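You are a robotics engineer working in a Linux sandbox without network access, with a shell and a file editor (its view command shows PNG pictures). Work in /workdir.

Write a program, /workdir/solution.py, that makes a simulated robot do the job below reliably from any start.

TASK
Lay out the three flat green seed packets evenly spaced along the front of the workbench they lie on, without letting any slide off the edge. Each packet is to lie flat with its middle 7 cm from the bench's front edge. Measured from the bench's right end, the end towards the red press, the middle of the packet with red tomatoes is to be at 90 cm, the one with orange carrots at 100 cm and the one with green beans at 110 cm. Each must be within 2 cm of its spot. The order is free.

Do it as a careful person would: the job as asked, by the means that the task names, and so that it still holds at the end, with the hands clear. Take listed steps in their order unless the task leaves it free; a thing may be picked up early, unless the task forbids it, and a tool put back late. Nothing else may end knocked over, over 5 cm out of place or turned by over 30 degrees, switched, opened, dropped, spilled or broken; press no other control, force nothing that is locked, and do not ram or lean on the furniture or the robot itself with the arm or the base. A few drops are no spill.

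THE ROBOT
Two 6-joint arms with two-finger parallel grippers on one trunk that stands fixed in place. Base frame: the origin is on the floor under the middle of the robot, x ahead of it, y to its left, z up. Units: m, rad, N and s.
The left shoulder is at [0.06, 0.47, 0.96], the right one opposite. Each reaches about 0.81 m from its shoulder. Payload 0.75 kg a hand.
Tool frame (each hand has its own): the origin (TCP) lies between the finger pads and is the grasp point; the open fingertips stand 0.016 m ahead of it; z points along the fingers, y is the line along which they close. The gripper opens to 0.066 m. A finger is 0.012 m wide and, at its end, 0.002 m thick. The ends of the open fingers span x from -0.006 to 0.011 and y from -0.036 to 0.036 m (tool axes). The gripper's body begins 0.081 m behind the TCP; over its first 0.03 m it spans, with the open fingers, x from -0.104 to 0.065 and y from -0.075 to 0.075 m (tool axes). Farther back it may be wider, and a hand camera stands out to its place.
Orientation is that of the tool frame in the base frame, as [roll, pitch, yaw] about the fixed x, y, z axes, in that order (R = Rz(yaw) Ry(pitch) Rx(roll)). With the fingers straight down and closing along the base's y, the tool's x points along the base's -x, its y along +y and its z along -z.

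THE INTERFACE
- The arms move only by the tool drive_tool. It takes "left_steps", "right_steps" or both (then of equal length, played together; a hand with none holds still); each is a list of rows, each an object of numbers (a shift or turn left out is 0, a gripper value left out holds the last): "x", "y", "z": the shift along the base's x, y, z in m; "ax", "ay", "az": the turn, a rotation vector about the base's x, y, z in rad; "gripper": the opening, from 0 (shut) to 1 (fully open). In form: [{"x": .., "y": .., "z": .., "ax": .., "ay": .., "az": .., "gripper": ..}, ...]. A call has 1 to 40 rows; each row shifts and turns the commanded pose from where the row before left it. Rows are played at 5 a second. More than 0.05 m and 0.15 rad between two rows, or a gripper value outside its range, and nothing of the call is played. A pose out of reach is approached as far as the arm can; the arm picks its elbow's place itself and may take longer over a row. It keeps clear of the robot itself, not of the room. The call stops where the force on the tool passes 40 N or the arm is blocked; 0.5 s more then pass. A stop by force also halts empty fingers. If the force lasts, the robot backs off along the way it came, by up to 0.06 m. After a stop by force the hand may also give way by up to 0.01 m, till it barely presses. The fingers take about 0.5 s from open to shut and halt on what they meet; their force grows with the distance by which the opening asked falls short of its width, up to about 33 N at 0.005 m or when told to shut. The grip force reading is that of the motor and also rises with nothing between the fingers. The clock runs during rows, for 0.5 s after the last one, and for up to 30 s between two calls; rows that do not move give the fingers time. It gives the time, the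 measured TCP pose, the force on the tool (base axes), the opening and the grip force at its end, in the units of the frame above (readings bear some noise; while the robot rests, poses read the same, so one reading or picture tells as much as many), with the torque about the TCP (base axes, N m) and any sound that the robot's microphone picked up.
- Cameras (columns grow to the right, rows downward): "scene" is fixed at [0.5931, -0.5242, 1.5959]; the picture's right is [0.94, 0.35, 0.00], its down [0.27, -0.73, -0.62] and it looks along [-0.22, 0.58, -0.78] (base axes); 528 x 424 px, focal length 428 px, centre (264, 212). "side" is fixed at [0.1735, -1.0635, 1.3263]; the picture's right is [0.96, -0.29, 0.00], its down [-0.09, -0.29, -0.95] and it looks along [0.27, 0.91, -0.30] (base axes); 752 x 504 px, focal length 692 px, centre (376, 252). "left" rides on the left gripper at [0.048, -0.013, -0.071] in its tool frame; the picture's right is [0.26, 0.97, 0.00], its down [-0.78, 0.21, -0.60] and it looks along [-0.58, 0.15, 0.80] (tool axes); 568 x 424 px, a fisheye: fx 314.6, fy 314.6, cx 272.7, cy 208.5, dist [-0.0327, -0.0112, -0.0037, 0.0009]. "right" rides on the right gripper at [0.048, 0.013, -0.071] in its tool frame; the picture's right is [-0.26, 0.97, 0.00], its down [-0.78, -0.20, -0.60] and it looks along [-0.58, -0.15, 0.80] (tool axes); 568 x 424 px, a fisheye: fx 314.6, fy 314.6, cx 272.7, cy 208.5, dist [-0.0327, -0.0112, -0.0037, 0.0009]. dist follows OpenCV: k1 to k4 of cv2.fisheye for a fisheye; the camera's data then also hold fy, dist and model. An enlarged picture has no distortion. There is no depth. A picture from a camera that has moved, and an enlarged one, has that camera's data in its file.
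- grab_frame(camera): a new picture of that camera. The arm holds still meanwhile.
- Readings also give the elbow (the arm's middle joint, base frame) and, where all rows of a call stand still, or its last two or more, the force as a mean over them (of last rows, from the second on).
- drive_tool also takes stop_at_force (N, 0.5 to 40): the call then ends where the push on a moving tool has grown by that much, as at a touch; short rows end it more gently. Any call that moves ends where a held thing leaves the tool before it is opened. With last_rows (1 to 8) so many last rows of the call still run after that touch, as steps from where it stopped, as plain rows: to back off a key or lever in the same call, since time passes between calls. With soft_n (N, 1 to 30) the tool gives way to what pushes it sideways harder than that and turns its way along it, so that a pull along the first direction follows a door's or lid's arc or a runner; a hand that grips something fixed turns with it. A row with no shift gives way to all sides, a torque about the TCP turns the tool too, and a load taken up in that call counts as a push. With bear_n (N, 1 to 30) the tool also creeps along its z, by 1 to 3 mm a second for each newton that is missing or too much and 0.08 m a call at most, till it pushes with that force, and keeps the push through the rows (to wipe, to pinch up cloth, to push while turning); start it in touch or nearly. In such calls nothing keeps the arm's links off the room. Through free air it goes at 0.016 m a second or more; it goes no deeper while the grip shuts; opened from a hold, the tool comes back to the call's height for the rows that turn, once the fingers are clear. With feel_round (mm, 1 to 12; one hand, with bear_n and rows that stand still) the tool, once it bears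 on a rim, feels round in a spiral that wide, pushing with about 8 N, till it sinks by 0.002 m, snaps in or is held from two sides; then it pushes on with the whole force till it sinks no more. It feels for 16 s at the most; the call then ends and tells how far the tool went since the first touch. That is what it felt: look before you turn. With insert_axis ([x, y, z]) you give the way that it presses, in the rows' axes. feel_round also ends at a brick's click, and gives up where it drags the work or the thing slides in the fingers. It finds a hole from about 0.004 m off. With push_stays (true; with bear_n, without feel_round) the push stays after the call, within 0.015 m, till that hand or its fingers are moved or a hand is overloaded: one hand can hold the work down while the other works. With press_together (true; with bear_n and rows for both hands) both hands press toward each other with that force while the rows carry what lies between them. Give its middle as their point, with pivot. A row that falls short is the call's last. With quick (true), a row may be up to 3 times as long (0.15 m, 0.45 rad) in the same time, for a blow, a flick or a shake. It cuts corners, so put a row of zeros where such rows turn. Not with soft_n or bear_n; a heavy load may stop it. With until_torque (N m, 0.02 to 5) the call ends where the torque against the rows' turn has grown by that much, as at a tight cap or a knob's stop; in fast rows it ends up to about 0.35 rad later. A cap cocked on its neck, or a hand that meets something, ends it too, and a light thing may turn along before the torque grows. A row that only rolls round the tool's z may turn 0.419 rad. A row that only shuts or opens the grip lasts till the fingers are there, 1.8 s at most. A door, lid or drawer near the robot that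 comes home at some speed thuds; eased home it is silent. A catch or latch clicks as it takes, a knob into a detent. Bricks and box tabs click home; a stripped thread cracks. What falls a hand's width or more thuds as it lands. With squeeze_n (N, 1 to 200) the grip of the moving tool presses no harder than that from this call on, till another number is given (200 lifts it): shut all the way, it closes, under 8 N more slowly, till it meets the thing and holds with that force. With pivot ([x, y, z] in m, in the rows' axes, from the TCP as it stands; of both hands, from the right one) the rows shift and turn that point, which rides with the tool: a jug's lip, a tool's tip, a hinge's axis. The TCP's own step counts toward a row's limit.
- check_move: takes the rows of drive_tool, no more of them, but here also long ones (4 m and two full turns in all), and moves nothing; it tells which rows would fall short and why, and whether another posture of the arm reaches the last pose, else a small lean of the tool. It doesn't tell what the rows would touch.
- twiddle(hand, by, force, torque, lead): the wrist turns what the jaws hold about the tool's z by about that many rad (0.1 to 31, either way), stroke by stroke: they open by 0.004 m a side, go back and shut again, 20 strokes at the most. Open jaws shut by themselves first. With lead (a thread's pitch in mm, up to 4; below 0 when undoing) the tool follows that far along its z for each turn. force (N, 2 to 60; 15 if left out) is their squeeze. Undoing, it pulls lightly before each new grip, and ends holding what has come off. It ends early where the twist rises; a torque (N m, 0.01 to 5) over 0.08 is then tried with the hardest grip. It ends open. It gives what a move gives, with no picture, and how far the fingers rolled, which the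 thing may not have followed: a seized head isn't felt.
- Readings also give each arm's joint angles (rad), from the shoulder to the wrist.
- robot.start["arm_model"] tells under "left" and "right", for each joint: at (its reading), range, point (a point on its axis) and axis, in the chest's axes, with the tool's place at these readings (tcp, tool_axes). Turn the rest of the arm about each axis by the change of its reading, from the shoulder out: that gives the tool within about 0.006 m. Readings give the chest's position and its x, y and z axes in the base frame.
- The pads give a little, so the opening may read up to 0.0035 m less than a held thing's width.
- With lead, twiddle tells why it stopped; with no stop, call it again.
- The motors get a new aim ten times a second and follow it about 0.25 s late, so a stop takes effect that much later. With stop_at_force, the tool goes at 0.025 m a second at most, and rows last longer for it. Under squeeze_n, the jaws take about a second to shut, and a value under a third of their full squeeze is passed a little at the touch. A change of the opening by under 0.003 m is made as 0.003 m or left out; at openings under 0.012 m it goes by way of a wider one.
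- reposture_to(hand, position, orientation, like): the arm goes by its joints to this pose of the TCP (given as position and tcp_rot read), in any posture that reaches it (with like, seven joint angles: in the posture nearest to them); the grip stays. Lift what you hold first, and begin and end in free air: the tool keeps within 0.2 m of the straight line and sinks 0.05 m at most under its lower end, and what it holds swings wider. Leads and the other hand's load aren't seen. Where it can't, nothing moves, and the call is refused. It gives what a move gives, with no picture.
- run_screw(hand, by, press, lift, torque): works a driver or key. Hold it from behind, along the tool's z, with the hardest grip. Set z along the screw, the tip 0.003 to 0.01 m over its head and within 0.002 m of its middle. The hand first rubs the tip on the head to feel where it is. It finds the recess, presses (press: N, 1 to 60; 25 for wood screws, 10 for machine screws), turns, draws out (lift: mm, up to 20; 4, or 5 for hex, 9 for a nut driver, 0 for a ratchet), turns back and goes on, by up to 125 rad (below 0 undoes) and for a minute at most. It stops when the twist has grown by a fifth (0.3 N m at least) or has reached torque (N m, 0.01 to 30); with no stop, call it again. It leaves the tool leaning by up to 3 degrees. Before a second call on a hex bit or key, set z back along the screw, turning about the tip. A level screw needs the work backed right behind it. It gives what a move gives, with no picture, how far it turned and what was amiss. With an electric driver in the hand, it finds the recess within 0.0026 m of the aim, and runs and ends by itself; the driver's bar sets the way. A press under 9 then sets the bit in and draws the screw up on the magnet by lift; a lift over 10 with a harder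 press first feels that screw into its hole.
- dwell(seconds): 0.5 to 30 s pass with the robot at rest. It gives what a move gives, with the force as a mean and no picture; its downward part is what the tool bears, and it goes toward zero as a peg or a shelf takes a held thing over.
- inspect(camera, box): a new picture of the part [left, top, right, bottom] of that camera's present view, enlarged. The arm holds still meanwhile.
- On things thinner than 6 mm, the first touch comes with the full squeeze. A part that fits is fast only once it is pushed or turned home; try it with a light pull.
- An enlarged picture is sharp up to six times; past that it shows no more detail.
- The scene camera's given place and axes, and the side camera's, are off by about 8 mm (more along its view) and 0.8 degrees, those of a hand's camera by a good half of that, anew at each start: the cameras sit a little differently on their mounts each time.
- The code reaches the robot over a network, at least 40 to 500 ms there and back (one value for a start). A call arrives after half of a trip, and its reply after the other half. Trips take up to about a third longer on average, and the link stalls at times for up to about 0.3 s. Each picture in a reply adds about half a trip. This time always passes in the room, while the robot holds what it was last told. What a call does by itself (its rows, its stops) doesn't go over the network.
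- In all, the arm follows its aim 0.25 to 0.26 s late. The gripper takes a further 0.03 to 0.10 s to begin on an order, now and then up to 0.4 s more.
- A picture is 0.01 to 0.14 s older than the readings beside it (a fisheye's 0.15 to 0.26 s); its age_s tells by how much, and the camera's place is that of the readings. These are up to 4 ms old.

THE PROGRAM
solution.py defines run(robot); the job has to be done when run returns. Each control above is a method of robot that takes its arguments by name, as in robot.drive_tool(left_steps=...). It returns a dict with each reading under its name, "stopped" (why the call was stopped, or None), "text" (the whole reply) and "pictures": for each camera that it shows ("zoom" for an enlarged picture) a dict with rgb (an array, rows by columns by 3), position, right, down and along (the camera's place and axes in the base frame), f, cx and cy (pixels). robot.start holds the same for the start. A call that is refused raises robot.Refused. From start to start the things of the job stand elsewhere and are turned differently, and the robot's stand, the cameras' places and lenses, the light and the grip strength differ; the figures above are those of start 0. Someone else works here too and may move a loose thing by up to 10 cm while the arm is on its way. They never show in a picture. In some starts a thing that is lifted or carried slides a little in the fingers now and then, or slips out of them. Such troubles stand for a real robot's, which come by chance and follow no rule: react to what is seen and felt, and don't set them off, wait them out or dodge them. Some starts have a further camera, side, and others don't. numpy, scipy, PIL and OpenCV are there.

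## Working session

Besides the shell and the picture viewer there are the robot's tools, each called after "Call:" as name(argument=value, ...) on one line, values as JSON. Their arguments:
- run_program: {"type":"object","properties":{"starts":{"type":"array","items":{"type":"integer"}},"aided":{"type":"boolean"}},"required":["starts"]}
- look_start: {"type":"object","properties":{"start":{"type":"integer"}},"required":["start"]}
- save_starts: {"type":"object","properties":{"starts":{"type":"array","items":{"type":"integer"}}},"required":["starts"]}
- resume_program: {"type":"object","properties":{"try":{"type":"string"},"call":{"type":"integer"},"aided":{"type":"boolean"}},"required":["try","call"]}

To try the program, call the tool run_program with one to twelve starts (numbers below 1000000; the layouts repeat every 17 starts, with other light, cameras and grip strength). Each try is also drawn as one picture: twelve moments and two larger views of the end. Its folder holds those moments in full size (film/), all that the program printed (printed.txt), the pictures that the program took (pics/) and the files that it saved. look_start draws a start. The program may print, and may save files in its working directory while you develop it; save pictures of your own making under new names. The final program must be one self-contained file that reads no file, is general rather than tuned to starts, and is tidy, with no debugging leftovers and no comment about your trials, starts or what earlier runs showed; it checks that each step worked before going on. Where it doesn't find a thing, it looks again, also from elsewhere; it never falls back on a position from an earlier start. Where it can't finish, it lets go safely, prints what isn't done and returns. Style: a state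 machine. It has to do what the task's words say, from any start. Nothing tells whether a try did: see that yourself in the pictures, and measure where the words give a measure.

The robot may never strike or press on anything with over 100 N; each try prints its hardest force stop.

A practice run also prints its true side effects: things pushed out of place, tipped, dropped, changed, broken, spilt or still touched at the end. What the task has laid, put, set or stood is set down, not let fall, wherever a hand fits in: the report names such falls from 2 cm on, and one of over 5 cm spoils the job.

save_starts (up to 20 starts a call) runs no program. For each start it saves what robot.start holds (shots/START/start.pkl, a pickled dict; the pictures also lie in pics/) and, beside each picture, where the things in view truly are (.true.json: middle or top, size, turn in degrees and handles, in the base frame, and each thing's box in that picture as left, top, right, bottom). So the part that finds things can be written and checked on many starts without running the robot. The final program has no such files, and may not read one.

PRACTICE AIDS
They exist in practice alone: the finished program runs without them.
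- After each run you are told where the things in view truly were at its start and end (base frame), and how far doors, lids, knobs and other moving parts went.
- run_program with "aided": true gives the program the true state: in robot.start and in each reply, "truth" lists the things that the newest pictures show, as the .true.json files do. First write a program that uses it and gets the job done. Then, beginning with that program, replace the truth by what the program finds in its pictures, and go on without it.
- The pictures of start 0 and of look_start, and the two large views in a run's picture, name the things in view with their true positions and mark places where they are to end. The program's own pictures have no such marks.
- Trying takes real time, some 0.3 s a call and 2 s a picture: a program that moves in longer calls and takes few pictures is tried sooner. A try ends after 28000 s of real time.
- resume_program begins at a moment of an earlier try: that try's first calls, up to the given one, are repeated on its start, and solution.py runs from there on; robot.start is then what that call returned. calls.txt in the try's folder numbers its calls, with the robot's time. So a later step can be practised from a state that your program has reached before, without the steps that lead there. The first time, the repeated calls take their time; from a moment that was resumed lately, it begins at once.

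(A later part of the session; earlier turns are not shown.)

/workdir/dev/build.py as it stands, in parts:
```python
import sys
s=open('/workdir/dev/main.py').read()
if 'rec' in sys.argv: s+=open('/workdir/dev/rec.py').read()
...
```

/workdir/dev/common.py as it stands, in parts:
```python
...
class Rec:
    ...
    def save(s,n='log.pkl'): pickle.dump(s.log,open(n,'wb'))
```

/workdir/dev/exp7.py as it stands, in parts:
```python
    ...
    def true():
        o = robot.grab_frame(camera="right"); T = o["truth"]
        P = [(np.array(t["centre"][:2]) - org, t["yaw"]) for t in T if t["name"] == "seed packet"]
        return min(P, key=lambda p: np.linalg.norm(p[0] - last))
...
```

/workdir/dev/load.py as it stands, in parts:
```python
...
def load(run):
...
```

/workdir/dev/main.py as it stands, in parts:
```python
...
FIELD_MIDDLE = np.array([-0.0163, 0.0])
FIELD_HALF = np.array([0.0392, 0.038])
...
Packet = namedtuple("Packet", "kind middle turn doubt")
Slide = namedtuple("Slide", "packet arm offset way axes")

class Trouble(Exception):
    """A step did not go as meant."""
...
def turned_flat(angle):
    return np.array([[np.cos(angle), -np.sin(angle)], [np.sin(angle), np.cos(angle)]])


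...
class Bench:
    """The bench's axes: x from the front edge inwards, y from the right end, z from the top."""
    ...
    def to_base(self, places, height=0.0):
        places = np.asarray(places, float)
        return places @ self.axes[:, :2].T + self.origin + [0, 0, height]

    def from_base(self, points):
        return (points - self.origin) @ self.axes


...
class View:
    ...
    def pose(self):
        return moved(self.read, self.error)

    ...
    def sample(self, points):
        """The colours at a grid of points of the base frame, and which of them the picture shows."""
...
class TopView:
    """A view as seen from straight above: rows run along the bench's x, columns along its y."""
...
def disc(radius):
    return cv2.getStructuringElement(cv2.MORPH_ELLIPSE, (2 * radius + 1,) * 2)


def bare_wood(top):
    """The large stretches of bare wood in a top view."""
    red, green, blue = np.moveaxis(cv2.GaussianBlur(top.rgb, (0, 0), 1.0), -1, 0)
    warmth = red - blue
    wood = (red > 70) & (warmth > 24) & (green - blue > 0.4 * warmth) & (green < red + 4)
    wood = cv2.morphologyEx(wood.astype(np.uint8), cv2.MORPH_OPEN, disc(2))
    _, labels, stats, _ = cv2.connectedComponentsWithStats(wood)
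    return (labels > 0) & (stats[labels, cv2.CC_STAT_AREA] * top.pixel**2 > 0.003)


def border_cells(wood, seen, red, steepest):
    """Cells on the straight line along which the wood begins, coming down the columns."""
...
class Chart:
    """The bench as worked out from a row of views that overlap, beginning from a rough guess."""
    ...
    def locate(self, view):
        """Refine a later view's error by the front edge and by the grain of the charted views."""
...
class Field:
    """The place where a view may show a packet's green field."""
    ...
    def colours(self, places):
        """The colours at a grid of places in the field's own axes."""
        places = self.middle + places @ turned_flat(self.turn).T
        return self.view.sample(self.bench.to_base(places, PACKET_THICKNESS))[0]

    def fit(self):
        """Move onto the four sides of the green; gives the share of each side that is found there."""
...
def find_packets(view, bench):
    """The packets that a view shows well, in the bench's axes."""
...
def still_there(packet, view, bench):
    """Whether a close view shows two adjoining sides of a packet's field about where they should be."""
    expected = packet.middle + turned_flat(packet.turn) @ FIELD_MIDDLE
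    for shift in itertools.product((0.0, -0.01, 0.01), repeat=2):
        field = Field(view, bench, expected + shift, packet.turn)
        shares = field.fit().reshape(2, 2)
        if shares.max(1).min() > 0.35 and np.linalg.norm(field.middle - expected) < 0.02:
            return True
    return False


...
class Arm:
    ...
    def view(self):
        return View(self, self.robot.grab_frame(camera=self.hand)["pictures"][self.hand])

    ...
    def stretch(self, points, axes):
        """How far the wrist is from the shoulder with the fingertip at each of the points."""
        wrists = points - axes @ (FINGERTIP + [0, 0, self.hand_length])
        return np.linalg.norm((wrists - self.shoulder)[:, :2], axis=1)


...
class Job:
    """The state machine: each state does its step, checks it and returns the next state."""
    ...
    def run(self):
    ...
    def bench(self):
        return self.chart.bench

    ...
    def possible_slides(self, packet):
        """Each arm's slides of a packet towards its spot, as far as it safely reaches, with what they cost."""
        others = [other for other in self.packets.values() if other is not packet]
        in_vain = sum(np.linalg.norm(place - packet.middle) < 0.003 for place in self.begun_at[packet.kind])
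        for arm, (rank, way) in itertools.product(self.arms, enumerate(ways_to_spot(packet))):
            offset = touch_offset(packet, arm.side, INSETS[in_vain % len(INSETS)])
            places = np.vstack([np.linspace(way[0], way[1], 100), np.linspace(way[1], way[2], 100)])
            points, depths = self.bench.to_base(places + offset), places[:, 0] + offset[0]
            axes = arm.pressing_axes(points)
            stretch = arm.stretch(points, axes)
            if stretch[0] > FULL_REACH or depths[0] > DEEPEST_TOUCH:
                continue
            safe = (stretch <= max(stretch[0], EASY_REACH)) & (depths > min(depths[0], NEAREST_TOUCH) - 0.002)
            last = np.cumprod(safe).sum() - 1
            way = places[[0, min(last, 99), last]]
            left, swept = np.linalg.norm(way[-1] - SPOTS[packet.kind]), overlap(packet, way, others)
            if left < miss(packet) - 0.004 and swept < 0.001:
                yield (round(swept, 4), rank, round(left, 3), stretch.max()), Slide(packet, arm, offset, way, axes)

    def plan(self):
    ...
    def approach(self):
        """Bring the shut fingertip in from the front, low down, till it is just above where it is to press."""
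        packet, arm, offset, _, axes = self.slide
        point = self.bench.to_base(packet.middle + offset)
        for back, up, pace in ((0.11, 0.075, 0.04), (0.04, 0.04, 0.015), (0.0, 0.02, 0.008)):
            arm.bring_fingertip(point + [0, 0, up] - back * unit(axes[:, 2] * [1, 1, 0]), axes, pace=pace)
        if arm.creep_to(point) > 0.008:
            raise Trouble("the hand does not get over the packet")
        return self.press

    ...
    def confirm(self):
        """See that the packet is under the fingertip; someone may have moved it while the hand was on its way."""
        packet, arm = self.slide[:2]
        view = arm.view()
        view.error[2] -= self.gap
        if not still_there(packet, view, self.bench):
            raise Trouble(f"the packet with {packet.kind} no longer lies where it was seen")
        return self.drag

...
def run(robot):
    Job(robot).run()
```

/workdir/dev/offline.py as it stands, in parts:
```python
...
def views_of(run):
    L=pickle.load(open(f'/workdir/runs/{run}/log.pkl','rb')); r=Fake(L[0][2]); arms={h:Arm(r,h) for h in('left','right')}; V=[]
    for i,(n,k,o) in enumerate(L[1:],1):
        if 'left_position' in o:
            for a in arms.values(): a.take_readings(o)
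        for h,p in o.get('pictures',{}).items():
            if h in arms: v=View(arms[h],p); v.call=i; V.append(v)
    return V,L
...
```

View /tmp/s.png

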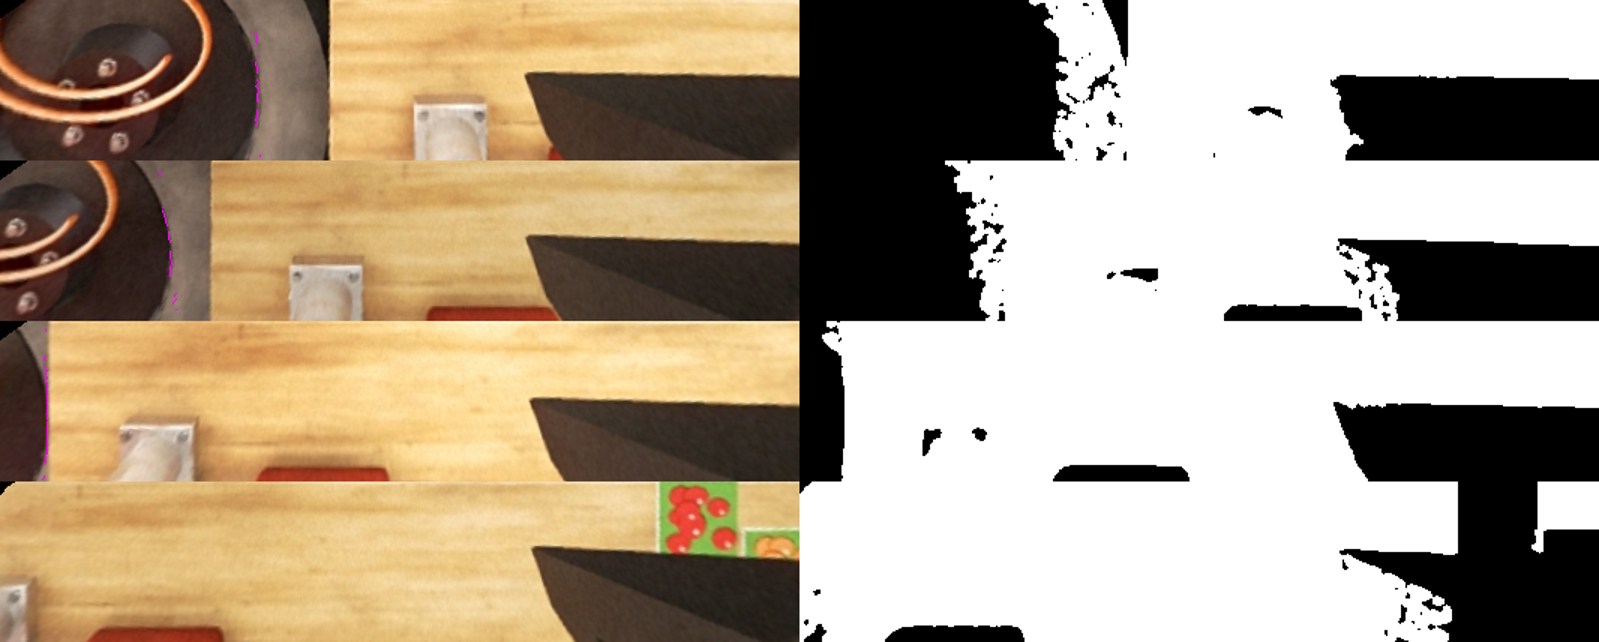

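```bash
cd /workdir && ls runs/018_start133; ls runs/*/log.pkl | tr '\n' ' '; ls shots | tr '\n' ' '; ls shots/14 shots/14/pics; nproc; cat dev/margins.py
```

```text
calls.txt
film
film.png
log.pkl
pics
printed.txt
solution.py
trace.txt
runs/003_start0/log.pkl runs/004_start0/log.pkl runs/005_start0/log.pkl runs/005_start2/log.pkl runs/005_start3/log.pkl runs/006_start1/log.pkl runs/006_start10/log.pkl runs/006_start13/log.pkl runs/006_start4/log.pkl runs/006_start5/log.pkl runs/006_start6/log.pkl runs/006_start7/log.pkl runs/006_start9/log.pkl runs/007_start0/log.pkl runs/008_start0/log.pkl runs/009_start1/log.pkl runs/009_start10/log.pkl runs/009_start13/log.pkl runs/009_start5/log.pkl runs/013_start0/log.pkl runs/013_start13/log.pkl runs/013_start22/log.pkl runs/013_start3/log.pkl runs/014_start22/log.pkl runs/014_start3/log.pkl runs/014_start30/log.pkl runs/015_start2/log.pkl runs/015_start5/log.pkl runs/016_start5/log.pkl runs/016_start7/log.pkl runs/017_start104/log.pkl runs/017_start106/log.pkl runs/017_start108/log.pkl runs/017_start109/log.pkl runs/017_start110/log.pkl runs/017_start111/log.pkl runs/018_start119/log.pkl runs/018_start120/log.pkl runs/018_start122/log.pkl runs/018_start124/log.pkl runs/018_start129/log.pkl runs/018_start130/log.pkl runs/018_start131/log.pkl runs/018_start132/log.pkl runs/018_start133/log.pkl runs/018_start134/log.pkl runs/018_start135/log.pkl 0 1 10 11 12 13 14 15 16 2 3 4 5 6 7 8 9 shots/14:
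pics
start.pkl

shots/14/pics:
000_left.json
000_left.png
000_left.true.json
000_right.json
000_right.png
000_right.true.json
000_scene.json
000_scene.png
000_scene.true.json
000_side.json
000_side.png
000_side.true.json
2
import sys,re,json; sys.path.insert(0,'/workdir/dev')
from offline import *
from multiprocessing import Pool
def one(run):
    V,L=views_of(run); out=[]
    try:
        c=Chart([v for v in V if v.call<=18],Bench([.5,0,.86]))
        for v in V:
            if v.call>18: v.error=v.effects@v.arm.flaws
        c=Chart([v for v in V if v.call<=24],c.bench)
    except Trouble as e: print(run,e); return out
    for v in V:
        if v.call<=24 or v.read.place[2]<1.08: continue
        v.error=v.effects@v.arm.flaws; c.locate(v)
        top = TopView(v, c.bench, (-0.10, 0.36), 0.002, 0.5)
        green, turns = greenness(top.rgb), np.radians(np.arange(-40, 50, 10))
        scores = [cv2.filter2D(green, -1, field_kernel(turn, top.pixel)) for turn in turns]
        best, best_turn = np.max(scores, 0), turns[np.argmax(scores, 0)]
        while best.max()>.28:
            b=best.max(); row, column = np.unravel_index(best.argmax(), best.shape)
            cv2.circle(best, (int(column), int(row)), round(0.06 / top.pixel), 0, -1)
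            f = Field(v, c.bench, top.places(np.array([row, column])), best_turn[row, column]); sh=f.fit()
            band = np.stack(np.meshgrid(np.linspace(0.044, 0.056, 7), np.linspace(-0.028, 0.028, 57), indexing="ij"), -1)
            let=[];blu=[]; wide=np.stack(np.meshgrid(np.linspace(0.040, 0.074, 35), np.linspace(-0.036, 0.036, 73), indexing='ij'), -1); W=np.array([f.colours(wide @ turned_flat(q*np.pi/2).T) for q in range(4)]).astype(np.uint8)
            for q in range(4):
                blue = cv2.GaussianBlur(f.colours(band @ turned_flat(q * np.pi / 2).T)[..., 2], (0, 0), 0.7)
                let.append(np.percentile(np.abs(np.diff(blue, axis=1)), 65)); blu.append(np.percentile(blue,75))
            grid = np.stack(np.meshgrid(*np.linspace(-0.8, 0.8, 25) * FIELD_HALF[:, None]), -1)
            hue, saturation, value = np.moveaxis(cv2.cvtColor(f.colours(grid) / 255, cv2.COLOR_RGB2HSV), -1, 0)
            hue = (hue[(saturation > 0.25) & (value > 0.15)] + 60) % 360 - 60; warm=hue[hue<55]
            out.append(dict(G=f.colours(grid),W=W,run=run,call=v.call,kind=f.kind(),score=float(b),mid=f.middle,turn=f.turn,sh=sh,let=np.array(let),blu=np.array(blu),dy=f.middle[1]-top.eye[1],warm=len(warm)/max(1,len(hue)),hue=np.median(warm) if len(warm) else np.nan))
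    return out
if __name__=='__main__':
    old=pickle.load(open('/tmp/margins.pkl','rb')) if os.path.exists('/tmp/margins.pkl') else {}
    runs=[os.path.basename(r) for r in sys.argv[1:] if os.path.exists(r+'/log.pkl')]
    todo=[r for r in runs if r not in old]
    with Pool(4) as p: old.update(zip(todo,p.map(one,todo)))
    pickle.dump(old,open('/tmp/margins.pkl','wb'))
    np.set_printoptions(precision=2,suppress=True,linewidth=200)
    for r in runs:
        R=old[r]; good=[d for d in R if d['sh'].mean()>.5 and abs(d['dy'])<.24 and abs(d['turn'])<.3]; bad=[d for d in R if d['mid'][0]>.22 or not .5<d['mid'][1]<1.4]
        if not good: print(r,'none'); continue
        f=lambda k:[d for d in R if d['kind']==k and d['sh'].mean()>.5]
        print(r,len(good),'score %.2f shmin %.2f shmean %.2f let %.1f ratio %.2f blu+ %.0f'%(min(d['score'] for d in good),min(d['sh'].min() for d in good),min(d['sh'].mean() for d in good),min(d['let'][0] for d in good),min(d['let'][0]/(1.5*d['let'][1:].max()+1.5) for d in good),min(d['blu'][0]-d['blu'][1:].max() for d in good)),
              'hueT %.0f hueC %.0f warm %.2f warmB %.2f'%(max(d['hue'] for d in f('tomatoes')),min(d['hue'] for d in f('carrots')),min(d['warm'] for d in f('tomatoes')+f('carrots')),max(d['warm'] for d in f('beans'))),'| false',len(bad),'%.2f'%max([d['sh'].mean() for d in bad]+[0]))
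```

```bash
cd /workdir && cat > dev/woodstat.py <<'E'
import sys,json; sys.path.insert(0,'/workdir/dev')
from offline import *
from multiprocessing import Pool
def true_origin(run):
    n=int(run.split('start')[1])%17
    for f in glob.glob(f'/workdir/shots/{n}/pics/*.true.json'):
        T=json.load(open(f)); T=T if isinstance(T,list) else T.get('things',T)
        for t in T:
            if t['name']=='machine bench' and 'top' in t: top=t['top']; return np.array([top[0]-.07,top[1]-1,top[2]])
def strict(top):
    red, green, blue = np.moveaxis(cv2.GaussianBlur(top.rgb, (0, 0), 1.0), -1, 0)
    warmth = red - blue
    wood = (red > 70) & (warmth > 24) & (green - blue > 0.4 * warmth) & (green < red + 4)
    if wood.any(): wood&=warmth>.5*np.median(warmth[wood])
    wood = cv2.morphologyEx(wood.astype(np.uint8), cv2.MORPH_OPEN, disc(2))
    _, labels, stats, _ = cv2.connectedComponentsWithStats(wood)
    return (labels > 0) & (stats[labels, cv2.CC_STAT_AREA] * top.pixel**2 > 0.003)
def one(run):
    if run.endswith('133'): main.bare_wood=strict
    V,L=views_of(run); V=[v for v in V if v.call<=18]
    try: c=Chart(V,Bench([.5,0,.86]))
    except Trouble as e: return f'{run} {e}'
    def px(v,xs,ys,z=0):
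        g=np.stack(np.meshgrid(xs,ys),-1); rgb,seen=v.sample(c.bench.to_base(g,z)); return cv2.GaussianBlur(rgb,(0,0),1)[cv2.erode(seen.astype(np.uint8),disc(2))>0]
    W=lambda p:p[:,0]-p[:,2]
    R=[]
    for v in V:
        e=c.bench.from_base(v.pose.place)[1]; ys=np.arange(max(e-.25,.01),e+.25,.0015)
        m=px(v,np.arange(.005,.04,.0015),ys); med=np.median(W(m))
        g=np.stack(np.meshgrid([0.]*12,ys),-1); P=c.bench.to_base(g); 
        face=v.sample(P+np.linspace(-.03,-.015,12)[None,:,None]*[0,0,1])[0].reshape(-1,3); below=v.sample(P+np.linspace(-.065,-.045,12)[None,:,None]*[0,0,1])[0].reshape(-1,3)
        r=[med,np.percentile(W(face),10)/med,np.percentile(W(below),90)/med,np.nan,np.nan]
        if e<.37:
            i=px(v,np.arange(.005,.16,.0015),np.arange(.005,.02,.0015)); o=px(v,np.arange(.005,.16,.0015),np.arange(-.05,-.005,.0015))
            if len(i) and len(o): r[3:]=np.percentile(W(i),5)/med,np.percentile(W(o),95)/med
        R.append(r)
    R=np.array(R)
    return f'{run} err {(c.bench.origin-true_origin(run))*1e3} med {R[:,0].min():.0f}-{R[:,0].max():.0f} face {R[:,1].min():.2f} below {R[:,2].max():.2f} in {np.nanmin(R[:,3]):.2f} out {np.nanmax(R[:,4]):.2f} wood {np.median(m,0)}'
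if __name__=='__main__':
    with Pool(2,maxtasksperchild=1) as p:
        for s in p.imap(one,[os.path.basename(r) for r in sys.argv[1:]]): print(s,flush=True)
E
OMP_NUM_THREADS=1 timeout 570 python3 dev/woodstat.py runs/009_start{1,5,10} runs/013_* runs/014_start30 runs/015_start2 runs/016_start7 runs/017_* runs/018_* 2>&1
```

```text
009_start1 err [ 8.1 -1.2 -0.1] med 87-101 face 0.85 below -0.04 in 0.74 out 0.11 wood [217.8 182.4 123.7]
009_start5 err [17.3  3.5 -1.7] med 78-95 face 1.01 below 0.00 in 0.73 out 0.22 wood [223.1 192.2 130.4]
009_start10 err [18.92679832  2.86062122 -3.76268433] med 72-106 face 1.02 below 0.02 in 0.79 out 0.15 wood [235.17601 196.66522 131.36212]
013_start0 err [-9.035961    5.24408282  0.66061039] med 61-75 face 0.62 below -0.14 in 0.67 out 0.11 wood [203.80685 183.3601  135.83482]
013_start13 err [19.57984041  5.55128467 -4.79710896] med 82-111 face 0.98 below 0.08 in 0.54 out 0.44 wood [237.70386 200.40973 132.0911 ]
013_start22 err [ 9.14953102  8.56025273 -1.20723298] med 67-93 face 1.15 below 0.06 in 0.74 out 0.28 wood [246.63774 218.54538 153.68427]
013_start3 err [-9.58451774 -8.34973504 -0.32010985] med 88-96 face 0.91 below 0.01 in 0.84 out 0.12 wood [214.67339 187.33446 122.61015]
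014_start30 err [18.62750827  6.76470278 -0.36394562] med 74-87 face 1.05 below -0.00 in 0.87 out 0.15 wood [245.27466 213.64804 166.66177]
015_start2 err [-1.96767581 -3.93944006  0.95779985] med 75-92 face 0.96 below -0.05 in 0.70 out 0.15 wood [230.47859 204.29993 146.49542]
016_start7 err [ 3.66973378 -2.07932899  2.2068397 ] med 85-101 face 0.81 below 0.03 in 0.84 out 0.08 wood [207.85724 174.80518 114.73477]
017_start104 err [ 2.66840511 -1.54528961 -2.49266282] med 72-86 face 0.93 below -0.13 in 0.69 out 0.10 wood [196.06862 171.19489 119.13191]
017_start106 err [-4.42404419  0.80692767  3.5754999 ] med 81-98 face 0.83 below -0.03 in 0.82 out 0.11 wood [204.26625 166.03015 107.98308]
017_start108 err [-12.02458977  -7.54240237   3.31623269] med 101-129 face 0.85 below 0.10 in 0.81 out 0.17 wood [190.75551 149.76797  89.45259]
017_start109 err [11.03037487 -0.39506889 -0.78447815] med 93-103 face 0.89 below -0.00 in 0.84 out 0.13 wood [223.021   189.44339 129.26472]
017_start110 err [-13.21388537  -8.35018389   1.45065137] med 84-104 face 0.99 below 0.05 in 0.76 out 0.23 wood [198.34576 171.8755  106.82332]
017_start111 err [-3.14292839 -2.84578317  1.19626982] med 67-99 face 0.67 below -0.03 in 0.75 out 0.16 wood [241.30737 215.93848 167.30045]
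018_start119 err [ 6.61975094  8.87466505 -2.72845408] med 99-113 face 0.82 below 0.06 in 0.74 out 0.17 wood [216.0982  166.82587 106.02858]
018_start120 err [ 9.89752219  5.32284684 -0.25540246] med 64-83 face 1.00 below -0.04 in 0.71 out 0.25 wood [224.62364 204.67828 151.42145]
018_start122 err [-2.76292243 -1.43612706 -4.04541277] med 85-100 face 1.12 below 0.09 in 0.85 out 0.25 wood [251.34583 221.43044 153.74335]
018_start124 err [3.49594303 5.1818406  0.35552235] med 65-119 face 1.00 below 0.27 in 0.75 out 0.31 wood [252.43552 220.02223 170.92429]
018_start129 err [13.07133066  2.58216011  2.19045035] med 90-110 face 0.92 below 0.04 in 0.82 out 0.12 wood [230.19531 205.87549 136.17047]
018_start130 err [ 3.81942058 -4.36117017 -4.6802596 ] med 67-93 face 0.85 below -0.01 in 0.86 out 0.13 wood [183.65485 165.0003  115.31882]
018_start131 err [ 0.42717309 -3.10907299  2.28392155] med 68-80 face 0.78 below -0.11 in 0.82 out 0.07 wood [197.40358 160.96698 117.04988]
018_start132 err [14.26529898  5.35987759  3.06803553] med 76-93 face 0.84 below -0.02 in 0.83 out 0.14 wood [195.09807  167.60004  114.233826]
018_start133 err [-2.61919727 -7.0878176  -3.79266804] med 98-115 face 0.98 below 0.12 in 0.75 out 0.35 wood [229.6211  190.36688 119.48099]
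018_start134 err [ 6.71124175 -0.35177259 -1.90199275] med 90-107 face 0.87 below 0.01 in 0.72 out 0.15 wood [253.86774 229.91397 154.10864]
018_start135 err [-11.16283174  -6.61496896  -1.18840124] med 79-91 face 0.84 below -0.04 in 0.84 out 0.15 wood [253.83426 225.7337  168.354  ]
```

```bash
cd /workdir && cat > dev/confset.py <<'E'
# replays recorded runs, saving what the pressed-view check was given
import sys,pickle,os,io,contextlib; sys.path.insert(0,'/workdir/dev')
import main, numpy as np
from multiprocessing import Pool
class Replay:
    class Refused(Exception): pass
    def __init__(s,L): s.L=L; s.start=L[0][2]; s.i=0
    def __getattr__(s,n):
        def f(**k):
            s.i+=1; assert s.L[s.i][0]==n,(s.i,n); return s.L[s.i][2]
        return f
def one(run):
    L=pickle.load(open(f'{run}/log.pkl','rb')); r=Replay(L); job=main.Job(r); out=[]; st=main.still_there
    def spy(packet,view,bench):
        ok=st(packet,view,bench); v=object.__new__(main.View); v.__dict__.update({k:x for k,x in view.__dict__.items() if k!='arm'}); v.rgb=v.rgb.astype(np.uint8)
        out.append(dict(run=os.path.basename(run),call=r.i,packet=packet,view=v,bench=bench,ok=ok,offset=job.slide.offset,others=[p for p in job.packets.values() if p is not packet])); return ok
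    main.still_there=spy
    try:
        with contextlib.redirect_stdout(io.StringIO()): job.run()
    except (AssertionError,IndexError) as e: print(run,'diverged',e)
    return out
if __name__=='__main__':
    with Pool(2,maxtasksperchild=1) as p: D=sum(p.map(one,sys.argv[1:],1),[])
    pickle.dump(D,open('/workdir/dev/confset.pkl','wb')); print(len(D),sum(d['ok'] for d in D))
E
OMP_NUM_THREADS=1 timeout 570 python3 dev/confset.py runs/017_* runs/018_start{119,120,122,124,129,130,131,132,134,135}
```

```text
61 50
```

```bash
cd /workdir && cat > /tmp/c1.py <<'E'
import sys,pickle; sys.path.insert(0,'/workdir/dev')
from main import *
import main
np.set_printoptions(precision=2,suppress=True,linewidth=200)
D=pickle.load(open('/workdir/dev/confset.pkl','rb'))
ims=[]
for d in D:
    v=d['view']; v.rgb=v.rgb.astype(np.float32); p=d['packet']
    e=p.middle+turned_flat(p.turn)@FIELD_MIDDLE
    f=Field(v,d['bench'],e,p.turn)
    g=np.stack(np.meshgrid(np.linspace(-.08,.08,128),np.linspace(-.08,.08,128),indexing='ij'),-1)
    im=np.ascontiguousarray(f.colours(g).astype(np.uint8)); h=(FIELD_HALF/.08*64).astype(int)
    cv2.rectangle(im,(64-h[1],64-h[0]),(64+h[1],64+h[0]),(0,255,255) if d['ok'] else (255,0,255),1)
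    t=((p.middle+d['offset']-e)/.08*64+64).astype(int); cv2.circle(im,(int(t[1]),int(t[0])),2,(255,255,0),-1)
    cv2.putText(im,d['run'][9:]+':'+str(d['call']),(2,124),0,.4,(255,255,255),1)
    ims.append(im)
while len(ims)%11: ims.append(ims[0]*0)
from PIL import Image
Image.fromarray(np.vstack([np.hstack(ims[i:i+11]) for i in range(0,len(ims),11)])).save('/tmp/s.png')
E
python3 /tmp/c1.py
```

```text
(no output)
```

View /tmp/s.png

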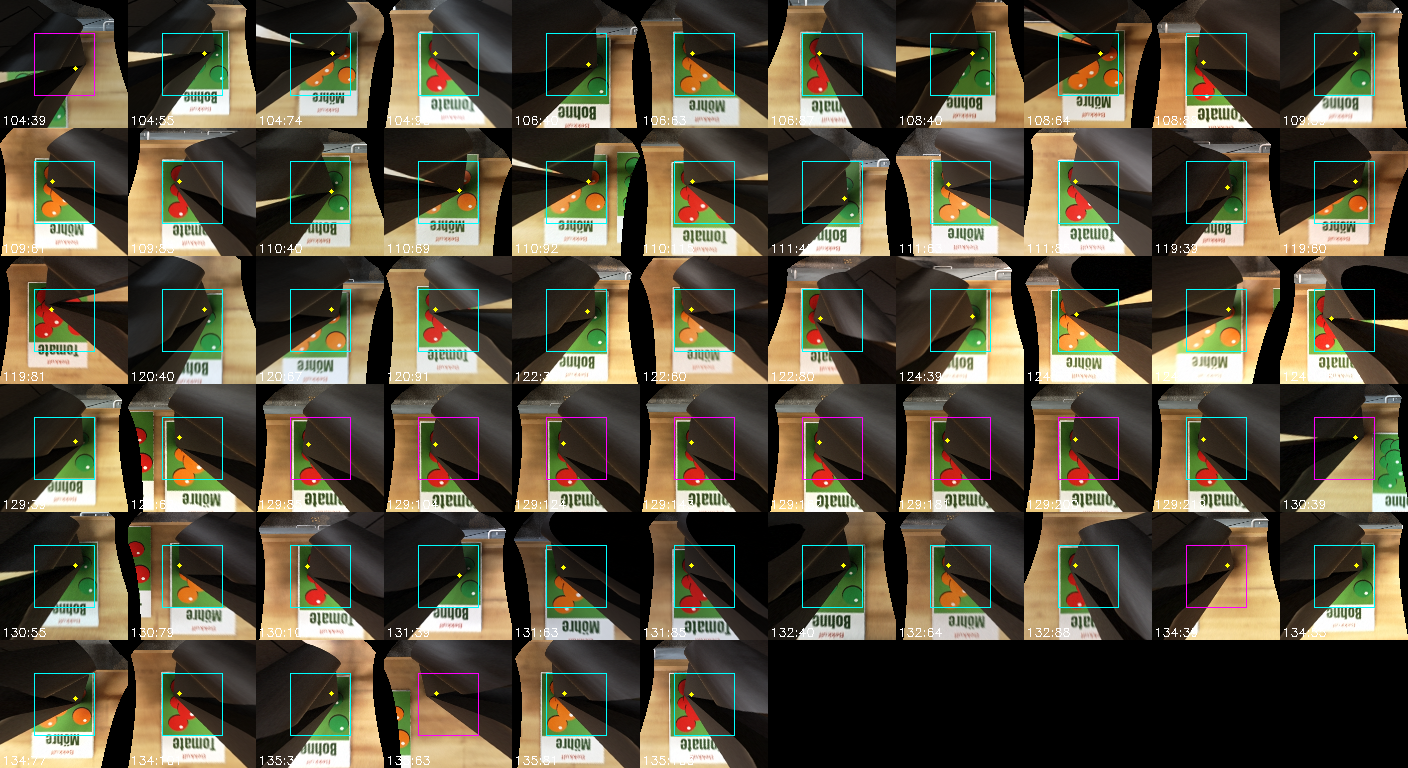

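```bash
cd /workdir && cat > /tmp/c2.py <<'E'
import sys,pickle; sys.path.insert(0,'/workdir/dev')
from main import *
import main
np.set_printoptions(precision=2,suppress=True,linewidth=200)
D=pickle.load(open('/workdir/dev/confset.pkl','rb'))
def score(packet,view,bench):
    expected = packet.middle + turned_flat(packet.turn) @ FIELD_MIDDLE; best=0
    for shift in itertools.product((0.0, -0.01, 0.01), repeat=2):
        field = Field(view, bench, expected + shift, packet.turn)
        s=field.fit()
        if np.linalg.norm(field.middle - expected) < 0.02: best=max(best,s.max())
    return best
rng=np.random.default_rng(0); R=[]; S=[]
for d in D:
    v=d['view']; v.rgb=v.rgb.astype(np.float32); p=d['packet']
    real=(d['run'][9:],d['call']) in [('104',39),('130',39),('134',39),('135',63)]
    s=score(p,v,d['bench']); S.append((real,s))
    if real: continue
    for k in range(12):
        r=rng.uniform(0,.1); a=rng.uniform(0,6.283); dv=r*np.array([np.cos(a),np.sin(a)])
        q=p._replace(middle=p.middle+dv)
        R.append((r,*dv,score(q,v,d['bench']),still_there(q,v,d['bench'])))
print('moved',[s for r,s in S if r],'unmoved min',sorted(s for r,s in S if not r)[:6])
R=np.array(R)
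for lo in np.arange(0,.1,.01):
    m=(R[:,0]>=lo)&(R[:,0]<lo+.01); print(f'{lo:.2f} n {m.sum()} old {R[m,4].mean():.2f} new.7 {(R[m,3]>.7).mean():.2f} new.8 {(R[m,3]>.8).mean():.2f}')
print(R[(R[:,0]>.03)&(R[:,3]>.7)]*[1e3,1e3,1e3,1,1])
E
OMP_NUM_THREADS=1 python3 /tmp/c2.py
```

```text
moved [0, np.float64(0.05555555555555555), 0, np.float64(0.05555555555555555)] unmoved min [np.float64(0.6666666666666666), np.float64(0.8333333333333334), np.float64(0.8333333333333334), np.float64(0.8888888888888888), np.float64(1.0), np.float64(1.0)]
0.00 n 65 old 0.91 new.7 1.00 new.8 0.94
0.01 n 65 old 0.65 new.7 0.85 new.8 0.74
0.02 n 66 old 0.24 new.7 0.61 new.8 0.41
0.03 n 59 old 0.05 new.7 0.24 new.8 0.10
0.04 n 62 old 0.02 new.7 0.02 new.8 0.02
0.05 n 76 old 0.00 new.7 0.00 new.8 0.00
0.06 n 77 old 0.00 new.7 0.00 new.8 0.00
0.07 n 63 old 0.00 new.7 0.00 new.8 0.00
0.08 n 83 old 0.00 new.7 0.00 new.8 0.00
0.09 n 68 old 0.00 new.7 0.00 new.8 0.00
[[ 34.43 -31.18  14.6    0.72   0.  ]
 [ 31.59  12.96  28.81   0.89   0.  ]
 [ 34.17   2.37  34.09   0.78   0.  ]
 [ 32.29  32.24  -1.88   0.83   1.  ]
 [ 35.37  35.27   2.64   0.83   0.  ]
 [ 43.91  43.89  -1.3    0.83   1.  ]
 [ 33.98  33.98   0.05   1.     1.  ]
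 [ 37.1   35.56  10.58   0.94   1.  ]
 [ 37.91  -1.56  37.88   0.72   0.  ]
 [ 35.77  17.62 -31.14   0.72   0.  ]
 [ 30.75 -21.62  21.87   0.72   0.  ]
 [ 34.72 -32.03 -13.41   0.83   0.  ]
 [ 32.75 -28.33 -16.44   0.72   0.  ]
 [ 38.89  -4.07 -38.67   0.72   0.  ]
 [ 37.53 -37.38  -3.34   0.72   0.  ]]
```

```bash
cd /workdir && cp dev/main.py dev/main_v2.py && python3 - <<'E'
s=open('dev/main.py').read()
def rep(a,b):
    global s
    assert s.count(a)==1,a
    s=s.replace(a,b)
rep('''    """The large stretches of bare wood in a top view."""
''','''    """The large stretches of bare wood in a top view; in any light, it is far warmer in colour than grey things."""
''')
rep('''    wood = (red > 70) & (warmth > 24) & (green - blue > 0.4 * warmth) & (green < red + 4)
''','''    wood = (red > 70) & (warmth > 24) & (green - blue > 0.4 * warmth) & (green < red + 4)
    if wood.any():
        wood &= warmth > 0.5 * np.median(warmth[wood])
''')
rep('''    """Whether a close view shows two adjoining sides of a packet's field about where they should be."""
''','''    """Whether a close view, half hidden by the fingers, shows a side of a packet's field about where it should be."""
''')
rep('''        shares = field.fit().reshape(2, 2)
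        if shares.max(1).min() > 0.35 and np.linalg.norm(field.middle - expected) < 0.02:
''','''        if field.fit().max() > 0.7 and np.linalg.norm(field.middle - expected) < 0.02:
''')
rep('''Slide = namedtuple("Slide", "packet arm offset way axes")''','''Slide = namedtuple("Slide", "packet arm offset way axes in_vain")''')
rep('''        in_vain = sum(np.linalg.norm(place - packet.middle) < 0.003 for place in self.begun_at[packet.kind])
''','''        in_vain = sum(np.linalg.norm(place - packet.middle) < 0.004 for place in self.begun_at[packet.kind])
''')
rep('''                yield (round(swept, 4), rank, round(left, 3), stretch.max()), Slide(packet, arm, offset, way, axes)
''','''                cost = round(swept, 4), rank, round(left, 3), stretch.max()
                yield cost, Slide(packet, arm, offset, way, axes, in_vain)
''')
rep('''        packet, arm, offset, _, axes = self.slide
''','''        packet, arm, offset, _, axes, _ = self.slide
''')
rep('''        """See that the packet is under the fingertip; someone may have moved it while the hand was on its way."""
        packet, arm = self.slide[:2]
''','''        """See that the packet is under the fingertip; someone may have moved it while the hand was on its way.
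        Where a fresh look has just shown it unmoved, that look counts for more than the half hidden view."""
        packet, arm = self.slide[:2]
''')
rep('''        if not still_there(packet, view, self.bench):
''','''        if not still_there(packet, view, self.bench) and self.slide.in_vain % 2 == 0:
''')
open('dev/main.py','w').write(s)
E
cat > dev/augment.py <<'E'
import sys,json; sys.path.insert(0,'/workdir/dev')
from offline import *
from multiprocessing import Pool
def truth_of(run):
    n=int(run.split('start')[1])%17; top=None; P={}
    for f in glob.glob(f'/workdir/shots/{n}/pics/*.true.json'):
        T=json.load(open(f)); T=T if isinstance(T,list) else T.get('things',T)
        for t in T:
            if t['name']=='machine bench' and 'top' in t: top=t['top']
            if t['name']=='seed packet': P[round(t['centre'][1],3)]=np.array(t['centre'][:2])
    org=np.array([top[0]-.07,top[1]-1])
    return dict(zip(('tomatoes','carrots','beans'),[P[k]-org for k in sorted(P)]))
AUG={'plain':([1,1,1],1,0),'warm':([1.07,1,.9],1,0),'cool':([.92,1,1.08],1,0),'dark':([.72,.72,.72],1,0),'bright':([1.15]*3,1,0),'green':([.95,1.05,.95],1,0),'magenta':([1.04,.95,1.04],1,0),'blur':([1,1,1],1,1)}
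def one(a):
    run,aug=a; V,L=views_of(run); V=[v for v in V if v.call<=28]; gain,_,blur=AUG[aug]; rng=np.random.default_rng(0)
    for v in V:
        v.rgb=v.rgb*np.float32(gain)
        if blur: v.rgb=cv2.GaussianBlur(v.rgb,(0,0),.8)+rng.normal(0,3,v.rgb.shape).astype(np.float32)
        v.rgb=np.clip(v.rgb,0,255)
    try:
        c=Chart([v for v in V if v.call<=18],Bench([.5,0,.86]))
        if run.endswith('018_start133'): return f'{run} {aug} chart {c.bench.origin*1e3}'
        for v in V:
            if v.call>18: v.error=v.effects@v.arm.flaws
        c=Chart([v for v in V if v.call<=24],c.bench)
    except Trouble as e: return f'{run} {aug} FAIL {e}'
    P={}
    for v in V:
        if v.call<=24: continue
        v.error=v.effects@v.arm.flaws; c.locate(v)
        for p in find_packets(v,c.bench):
            if p.kind not in P or p.doubt<P[p.kind].doubt: P[p.kind]=p
    T=truth_of(run); E=[(P[k].middle-T[k])*1e3 if k in P else np.array([np.nan]*2) for k in T]
    return f'{run} {aug} '+' '.join(str(e) for e in E)+(' <<<<' if not np.abs(E).max()<8 else '')
if __name__=='__main__':
    jobs=[(os.path.basename(r),a) for a in sys.argv[1].split(',') for r in sys.argv[2:]]
    with Pool(2) as p:
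        for s in p.imap(one,jobs): print(s,flush=True)
E
OMP_NUM_THREADS=1 timeout 575 python3 dev/augment.py plain runs/013_* runs/014_start30 runs/017_* runs/018_*
```

```text
013_start0 plain [-0.7  0.9] [-0.7  0.9] [-0.6  0.8]
013_start13 plain [0.1 0.1] [0.3 0.5] [0.4 0. ]
013_start22 plain [-0.2 -0.7] [-0.2 -0.7] [-0.4  0.5]
013_start3 plain [-0.2  1.4] [0.3 2.1] [-0.3  3.2]
014_start30 plain [0.4 1.2] [0.1 1. ] [-0.1  0.4]
017_start104 plain [ 0.8 -0. ] [ 0.5 -0.3] [ 0.3 -0.7]
017_start106 plain [ 0.4 -0.2] [0.6 0.2] [0.  0.4]
017_start108 plain [0.7 0.4] [0.4 0. ] [ 0.4 -1.3]
017_start109 plain [0.7 0.9] [0.4 0.8] [0.8 0.8]
017_start110 plain [0.2 1. ] [0.5 1.2] [0.4 1.9]
017_start111 plain [0.  0.4] [-0.   0.4] [-0.   0.2]
018_start119 plain [-0.1  0.7] [-0.4  0.5] [-0.  -0.2]
018_start120 plain [0.1 0.9] [0.1 0.6] [-0.2 -0.9]
018_start122 plain [0.2 2.1] [0.3 2. ] [-0.1  2.5]
018_start124 plain [-0.1  0.3] [-0.2  0.1] [0.4 0.9]
018_start129 plain [ 0.2 -0.3] [ 0.1 -0.6] [ 0.5 -1.5]
018_start130 plain [ 0.4 -0.1] [ 0.3 -0.4] [ 0.4 -0.8]
018_start131 plain [-0.2  1.2] [0.  1.4] [0.1 1.7]
018_start132 plain [0.1 0.8] [0.1 1. ] [0.1 0.9]
018_start133 plain chart [ 477.4 -977.1  856.2]
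018_start134 plain [0.8 1.3] [0.8 1.5] [0.8 1.5]
018_start135 plain [ 0.5 -0.5] [ 0.9 -0.6] [ 0.7 -0.9]
```

```bash
cd /workdir; OMP_NUM_THREADS=1 python3 dev/augment.py warm,cool,dark,bright,green,magenta,blur runs/013_* runs/014_start30 runs/017_* runs/018_* > /tmp/aug.txt 2>&1; wc -l /tmp/aug.txt; grep -E 'FAIL|<<<<|133|Error' /tmp/aug.txt
```

```text
Still running in the background as job /tmp/bash_jobs.1000/be33edd19e26 (pid 4727).
```

```bash
cat /tmp/bash_jobs.1000/be33edd19e26/stdout
```

```text
154 /tmp/aug.txt
018_start124 warm FAIL the views of the bench do not join up
018_start133 warm chart [ 478.2 -977.5  856.1]
018_start120 cool FAIL the views of the bench do not join up
018_start124 cool FAIL the views of the bench do not join up
018_start133 cool chart [ 477.4 -977.4  856.3]
018_start134 cool FAIL the views of the bench do not join up
018_start133 dark chart [ 476.  -976.9  856.4]
018_start133 bright chart [ 476.8 -977.6  856.8]
013_start0 green FAIL the views of the bench do not join up
014_start30 green FAIL the bench's right end is not found
017_start104 green FAIL the bench's right end is not found
017_start106 green [nan nan] [0.3 0.5] [-0.   0.4] <<<<
017_start110 green [0.1 0.1] [0.6 0.2] [nan nan] <<<<
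018_start120 green FAIL the views of the bench do not join up
018_start122 green FAIL the views of the bench do not join up
018_start124 green FAIL the views of the bench do not join up
018_start130 green FAIL the views of the bench do not join up
018_start133 green chart [ 477.7 -977.6  856.4]
018_start134 green FAIL the views of the bench do not join up
018_start135 green FAIL the views of the bench do not join up
014_start30 magenta FAIL the views of the bench do not join up
017_start108 magenta FAIL the views of the bench do not join up
017_start111 magenta FAIL the views of the bench do not join up
018_start119 magenta FAIL the views of the bench do not join up
018_start122 magenta FAIL the views of the bench do not join up
018_start124 magenta FAIL the views of the bench do not join up
018_start130 magenta FAIL the views of the bench do not join up
018_start131 magenta FAIL the bench's front edge is not found
018_start132 magenta FAIL the views of the bench do not join up
018_start133 magenta chart [ 475.8 -977.5  856.1]
018_start135 magenta FAIL the views of the bench do not join up
018_start133 blur chart [ 480.  -977.7  856.2]
```

```bash
cd /workdir && python3 - <<'E'
s=open('dev/main.py').read()
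a='''    wood = (red > 70) & (warmth > 24) & (green - blue > 0.4 * warmth) & (green < red + 4)
'''
b='''    wood = (red > 70) & (warmth > 20) & (green - blue > 0.2 * warmth) & (green - blue < 1.5 * warmth)
'''
assert a in s; open('dev/main.py','w').write(s.replace(a,b))
E
cat > /tmp/c3.py <<'E'
import sys,pickle; sys.path.insert(0,'/workdir/dev')
from main import *
np.set_printoptions(precision=0,suppress=True,linewidth=200)
import glob,os
from offline import views_of
for run in sorted(glob.glob('/workdir/runs/01[378]_*/log.pkl')):
    V,L=views_of(run.split('/')[-2]); out=[]
    for h in ('left','right'):
        px=np.vstack([v.rgb[300:400:3,200:350:3].reshape(-1,3) for v in V[:9] if v.arm.hand==h])
        m=(px.min(1)>120)&(px.max(1)<250)&(px.max(1)-px.min(1)<45)
        w=np.median(px[m],0); out.append(f'{w} R/G {w[0]/w[1]:.2f} B/G {w[2]/w[1]:.2f}')
    print(run.split('/')[-2],*out)
E
python3 /tmp/c3.py
```

```text
013_start0 [197. 209. 214.] R/G 0.94 B/G 1.02 [215. 222. 226.] R/G 0.97 B/G 1.02
013_start13 [210. 202. 190.] R/G 1.04 B/G 0.94 [226. 223. 216.] R/G 1.01 B/G 0.97
013_start22 [188. 179. 163.] R/G 1.05 B/G 0.91 [235. 230. 224.] R/G 1.02 B/G 0.97
013_start3 [215. 214. 203.] R/G 1.00 B/G 0.95 [226. 229. 225.] R/G 0.99 B/G 0.98
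017_start104 [189. 198. 203.] R/G 0.95 B/G 1.03 [214. 218. 222.] R/G 0.98 B/G 1.02
017_start106 [208. 204. 198.] R/G 1.02 B/G 0.97 [211. 213. 211.] R/G 0.99 B/G 0.99
017_start108 [204. 199. 190.] R/G 1.03 B/G 0.95 [241. 225. 210.] R/G 1.07 B/G 0.93
017_start109 [189. 183. 175.] R/G 1.03 B/G 0.96 [231. 228. 222.] R/G 1.01 B/G 0.97
017_start110 [217.  219.5 213. ] R/G 0.99 B/G 0.97 [229. 225. 214.] R/G 1.02 B/G 0.95
017_start111 [191. 188. 183.] R/G 1.02 B/G 0.97 [227. 222. 223.] R/G 1.02 B/G 1.00
018_start119 [225. 209. 202.] R/G 1.08 B/G 0.97 [212. 197. 186.] R/G 1.08 B/G 0.94
018_start120 [174. 176. 176.] R/G 0.99 B/G 1.00 [230. 232. 230.] R/G 0.99 B/G 0.99
018_start122 [188. 179. 161.] R/G 1.05 B/G 0.90 [234. 221. 210.] R/G 1.06 B/G 0.95
018_start124 [208. 193. 176.] R/G 1.08 B/G 0.91 [231. 212. 193.] R/G 1.09 B/G 0.91
018_start129 [213. 216. 205.] R/G 0.99 B/G 0.95 [218. 214. 203.] R/G 1.02 B/G 0.95
018_start130 [192. 204. 206.] R/G 0.94 B/G 1.01 [214. 211. 211.] R/G 1.01 B/G 1.00
018_start131 [192. 193. 200.] R/G 0.99 B/G 1.04 [207. 211. 221.] R/G 0.98 B/G 1.05
018_start132 [185. 189. 188.] R/G 0.98 B/G 0.99 [213. 207. 205.] R/G 1.03 B/G 0.99
018_start133 [220. 218. 207.] R/G 1.01 B/G 0.95 [234. 226. 215.] R/G 1.04 B/G 0.95
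018_start134 [198. 189. 173.] R/G 1.05 B/G 0.92 [237. 233. 228.] R/G 1.02 B/G 0.98
018_start135 [183. 174. 170.] R/G 1.05 B/G 0.98 [223. 222. 221.] R/G 1.00 B/G 1.00
```

```bash
cd /workdir && OMP_NUM_THREADS=1 python3 dev/augment.py green,magenta runs/013_* runs/014_start30 runs/017_* runs/018_* > /tmp/aug.txt 2>&1; wc -l /tmp/aug.txt; grep -E 'FAIL|<<<<|133|Error' /tmp/aug.txt
```

```text
44 /tmp/aug.txt
013_start13 green FAIL the bench's right end is not found
013_start22 green FAIL the bench's right end is not found
013_start3 green FAIL the bench's right end is not found
014_start30 green FAIL the bench's right end is not found
017_start104 green FAIL the bench's right end is not found
017_start106 green FAIL the bench's right end is not found
017_start109 green FAIL the bench's right end is not found
017_start110 green FAIL the bench's right end is not found
017_start111 green FAIL the bench's right end is not found
018_start120 green FAIL the bench's right end is not found
018_start122 green FAIL the bench's right end is not found
018_start130 green FAIL the bench's right end is not found
018_start131 green FAIL the bench's right end is not found
018_start132 green FAIL the bench's right end is not found
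018_start133 green FAIL the bench's right end is not found
018_start135 green FAIL the bench's right end is not found
013_start3 magenta FAIL the bench's right end is not found
014_start30 magenta FAIL the bench's right end is not found
017_start104 magenta FAIL the bench's right end is not found
017_start106 magenta FAIL the bench's right end is not found
017_start109 magenta FAIL the bench's right end is not found
017_start110 magenta FAIL the bench's right end is not found
018_start120 magenta FAIL the bench's right end is not found
018_start122 magenta FAIL the bench's right end is not found
018_start124 magenta FAIL the bench's right end is not found
018_start129 magenta FAIL the bench's right end is not found
018_start130 magenta FAIL the bench's right end is not found
018_start132 magenta FAIL the bench's right end is not found
018_start133 magenta chart [ 476.2 -976.8  856.4]
018_start135 magenta FAIL the bench's right end is not found
```

```bash
cd /workdir && cat > /tmp/e1.py <<'E'
import sys; sys.path.insert(0,'/workdir/dev')
from augment import *
ims=[]
orig=main.settle_on_end
def spy(views,bench):
    for view in sorted(views, key=lambda view: view.read.place[1])[:3]:
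        top = TopView(view, bench, (0.0, 0.16), 0.0015, 0.4)
        w=main.bare_wood(top)
        cells = border_cells(w.T, top.seen.T, top.rgb[..., 0].T, 0.2)[:, ::-1]
        im=top.rgb.astype(np.uint8).copy()
        for r,c in cells: im[int(r),int(c)]=(255,0,255)
        ims.append(np.hstack([im,np.dstack([w*255]*3).astype(np.uint8)]))
    raise Trouble('x')
main.settle_on_end=spy
for a in sys.argv[1:]: one(a.split(':'))
from PIL import Image
Image.fromarray(np.vstack(ims)).save('/tmp/s.png')
E
OMP_NUM_THREADS=1 python3 /tmp/e1.py 013_start13:green 017_start106:magenta 018_start124:plain
```

```text
(no output)
```

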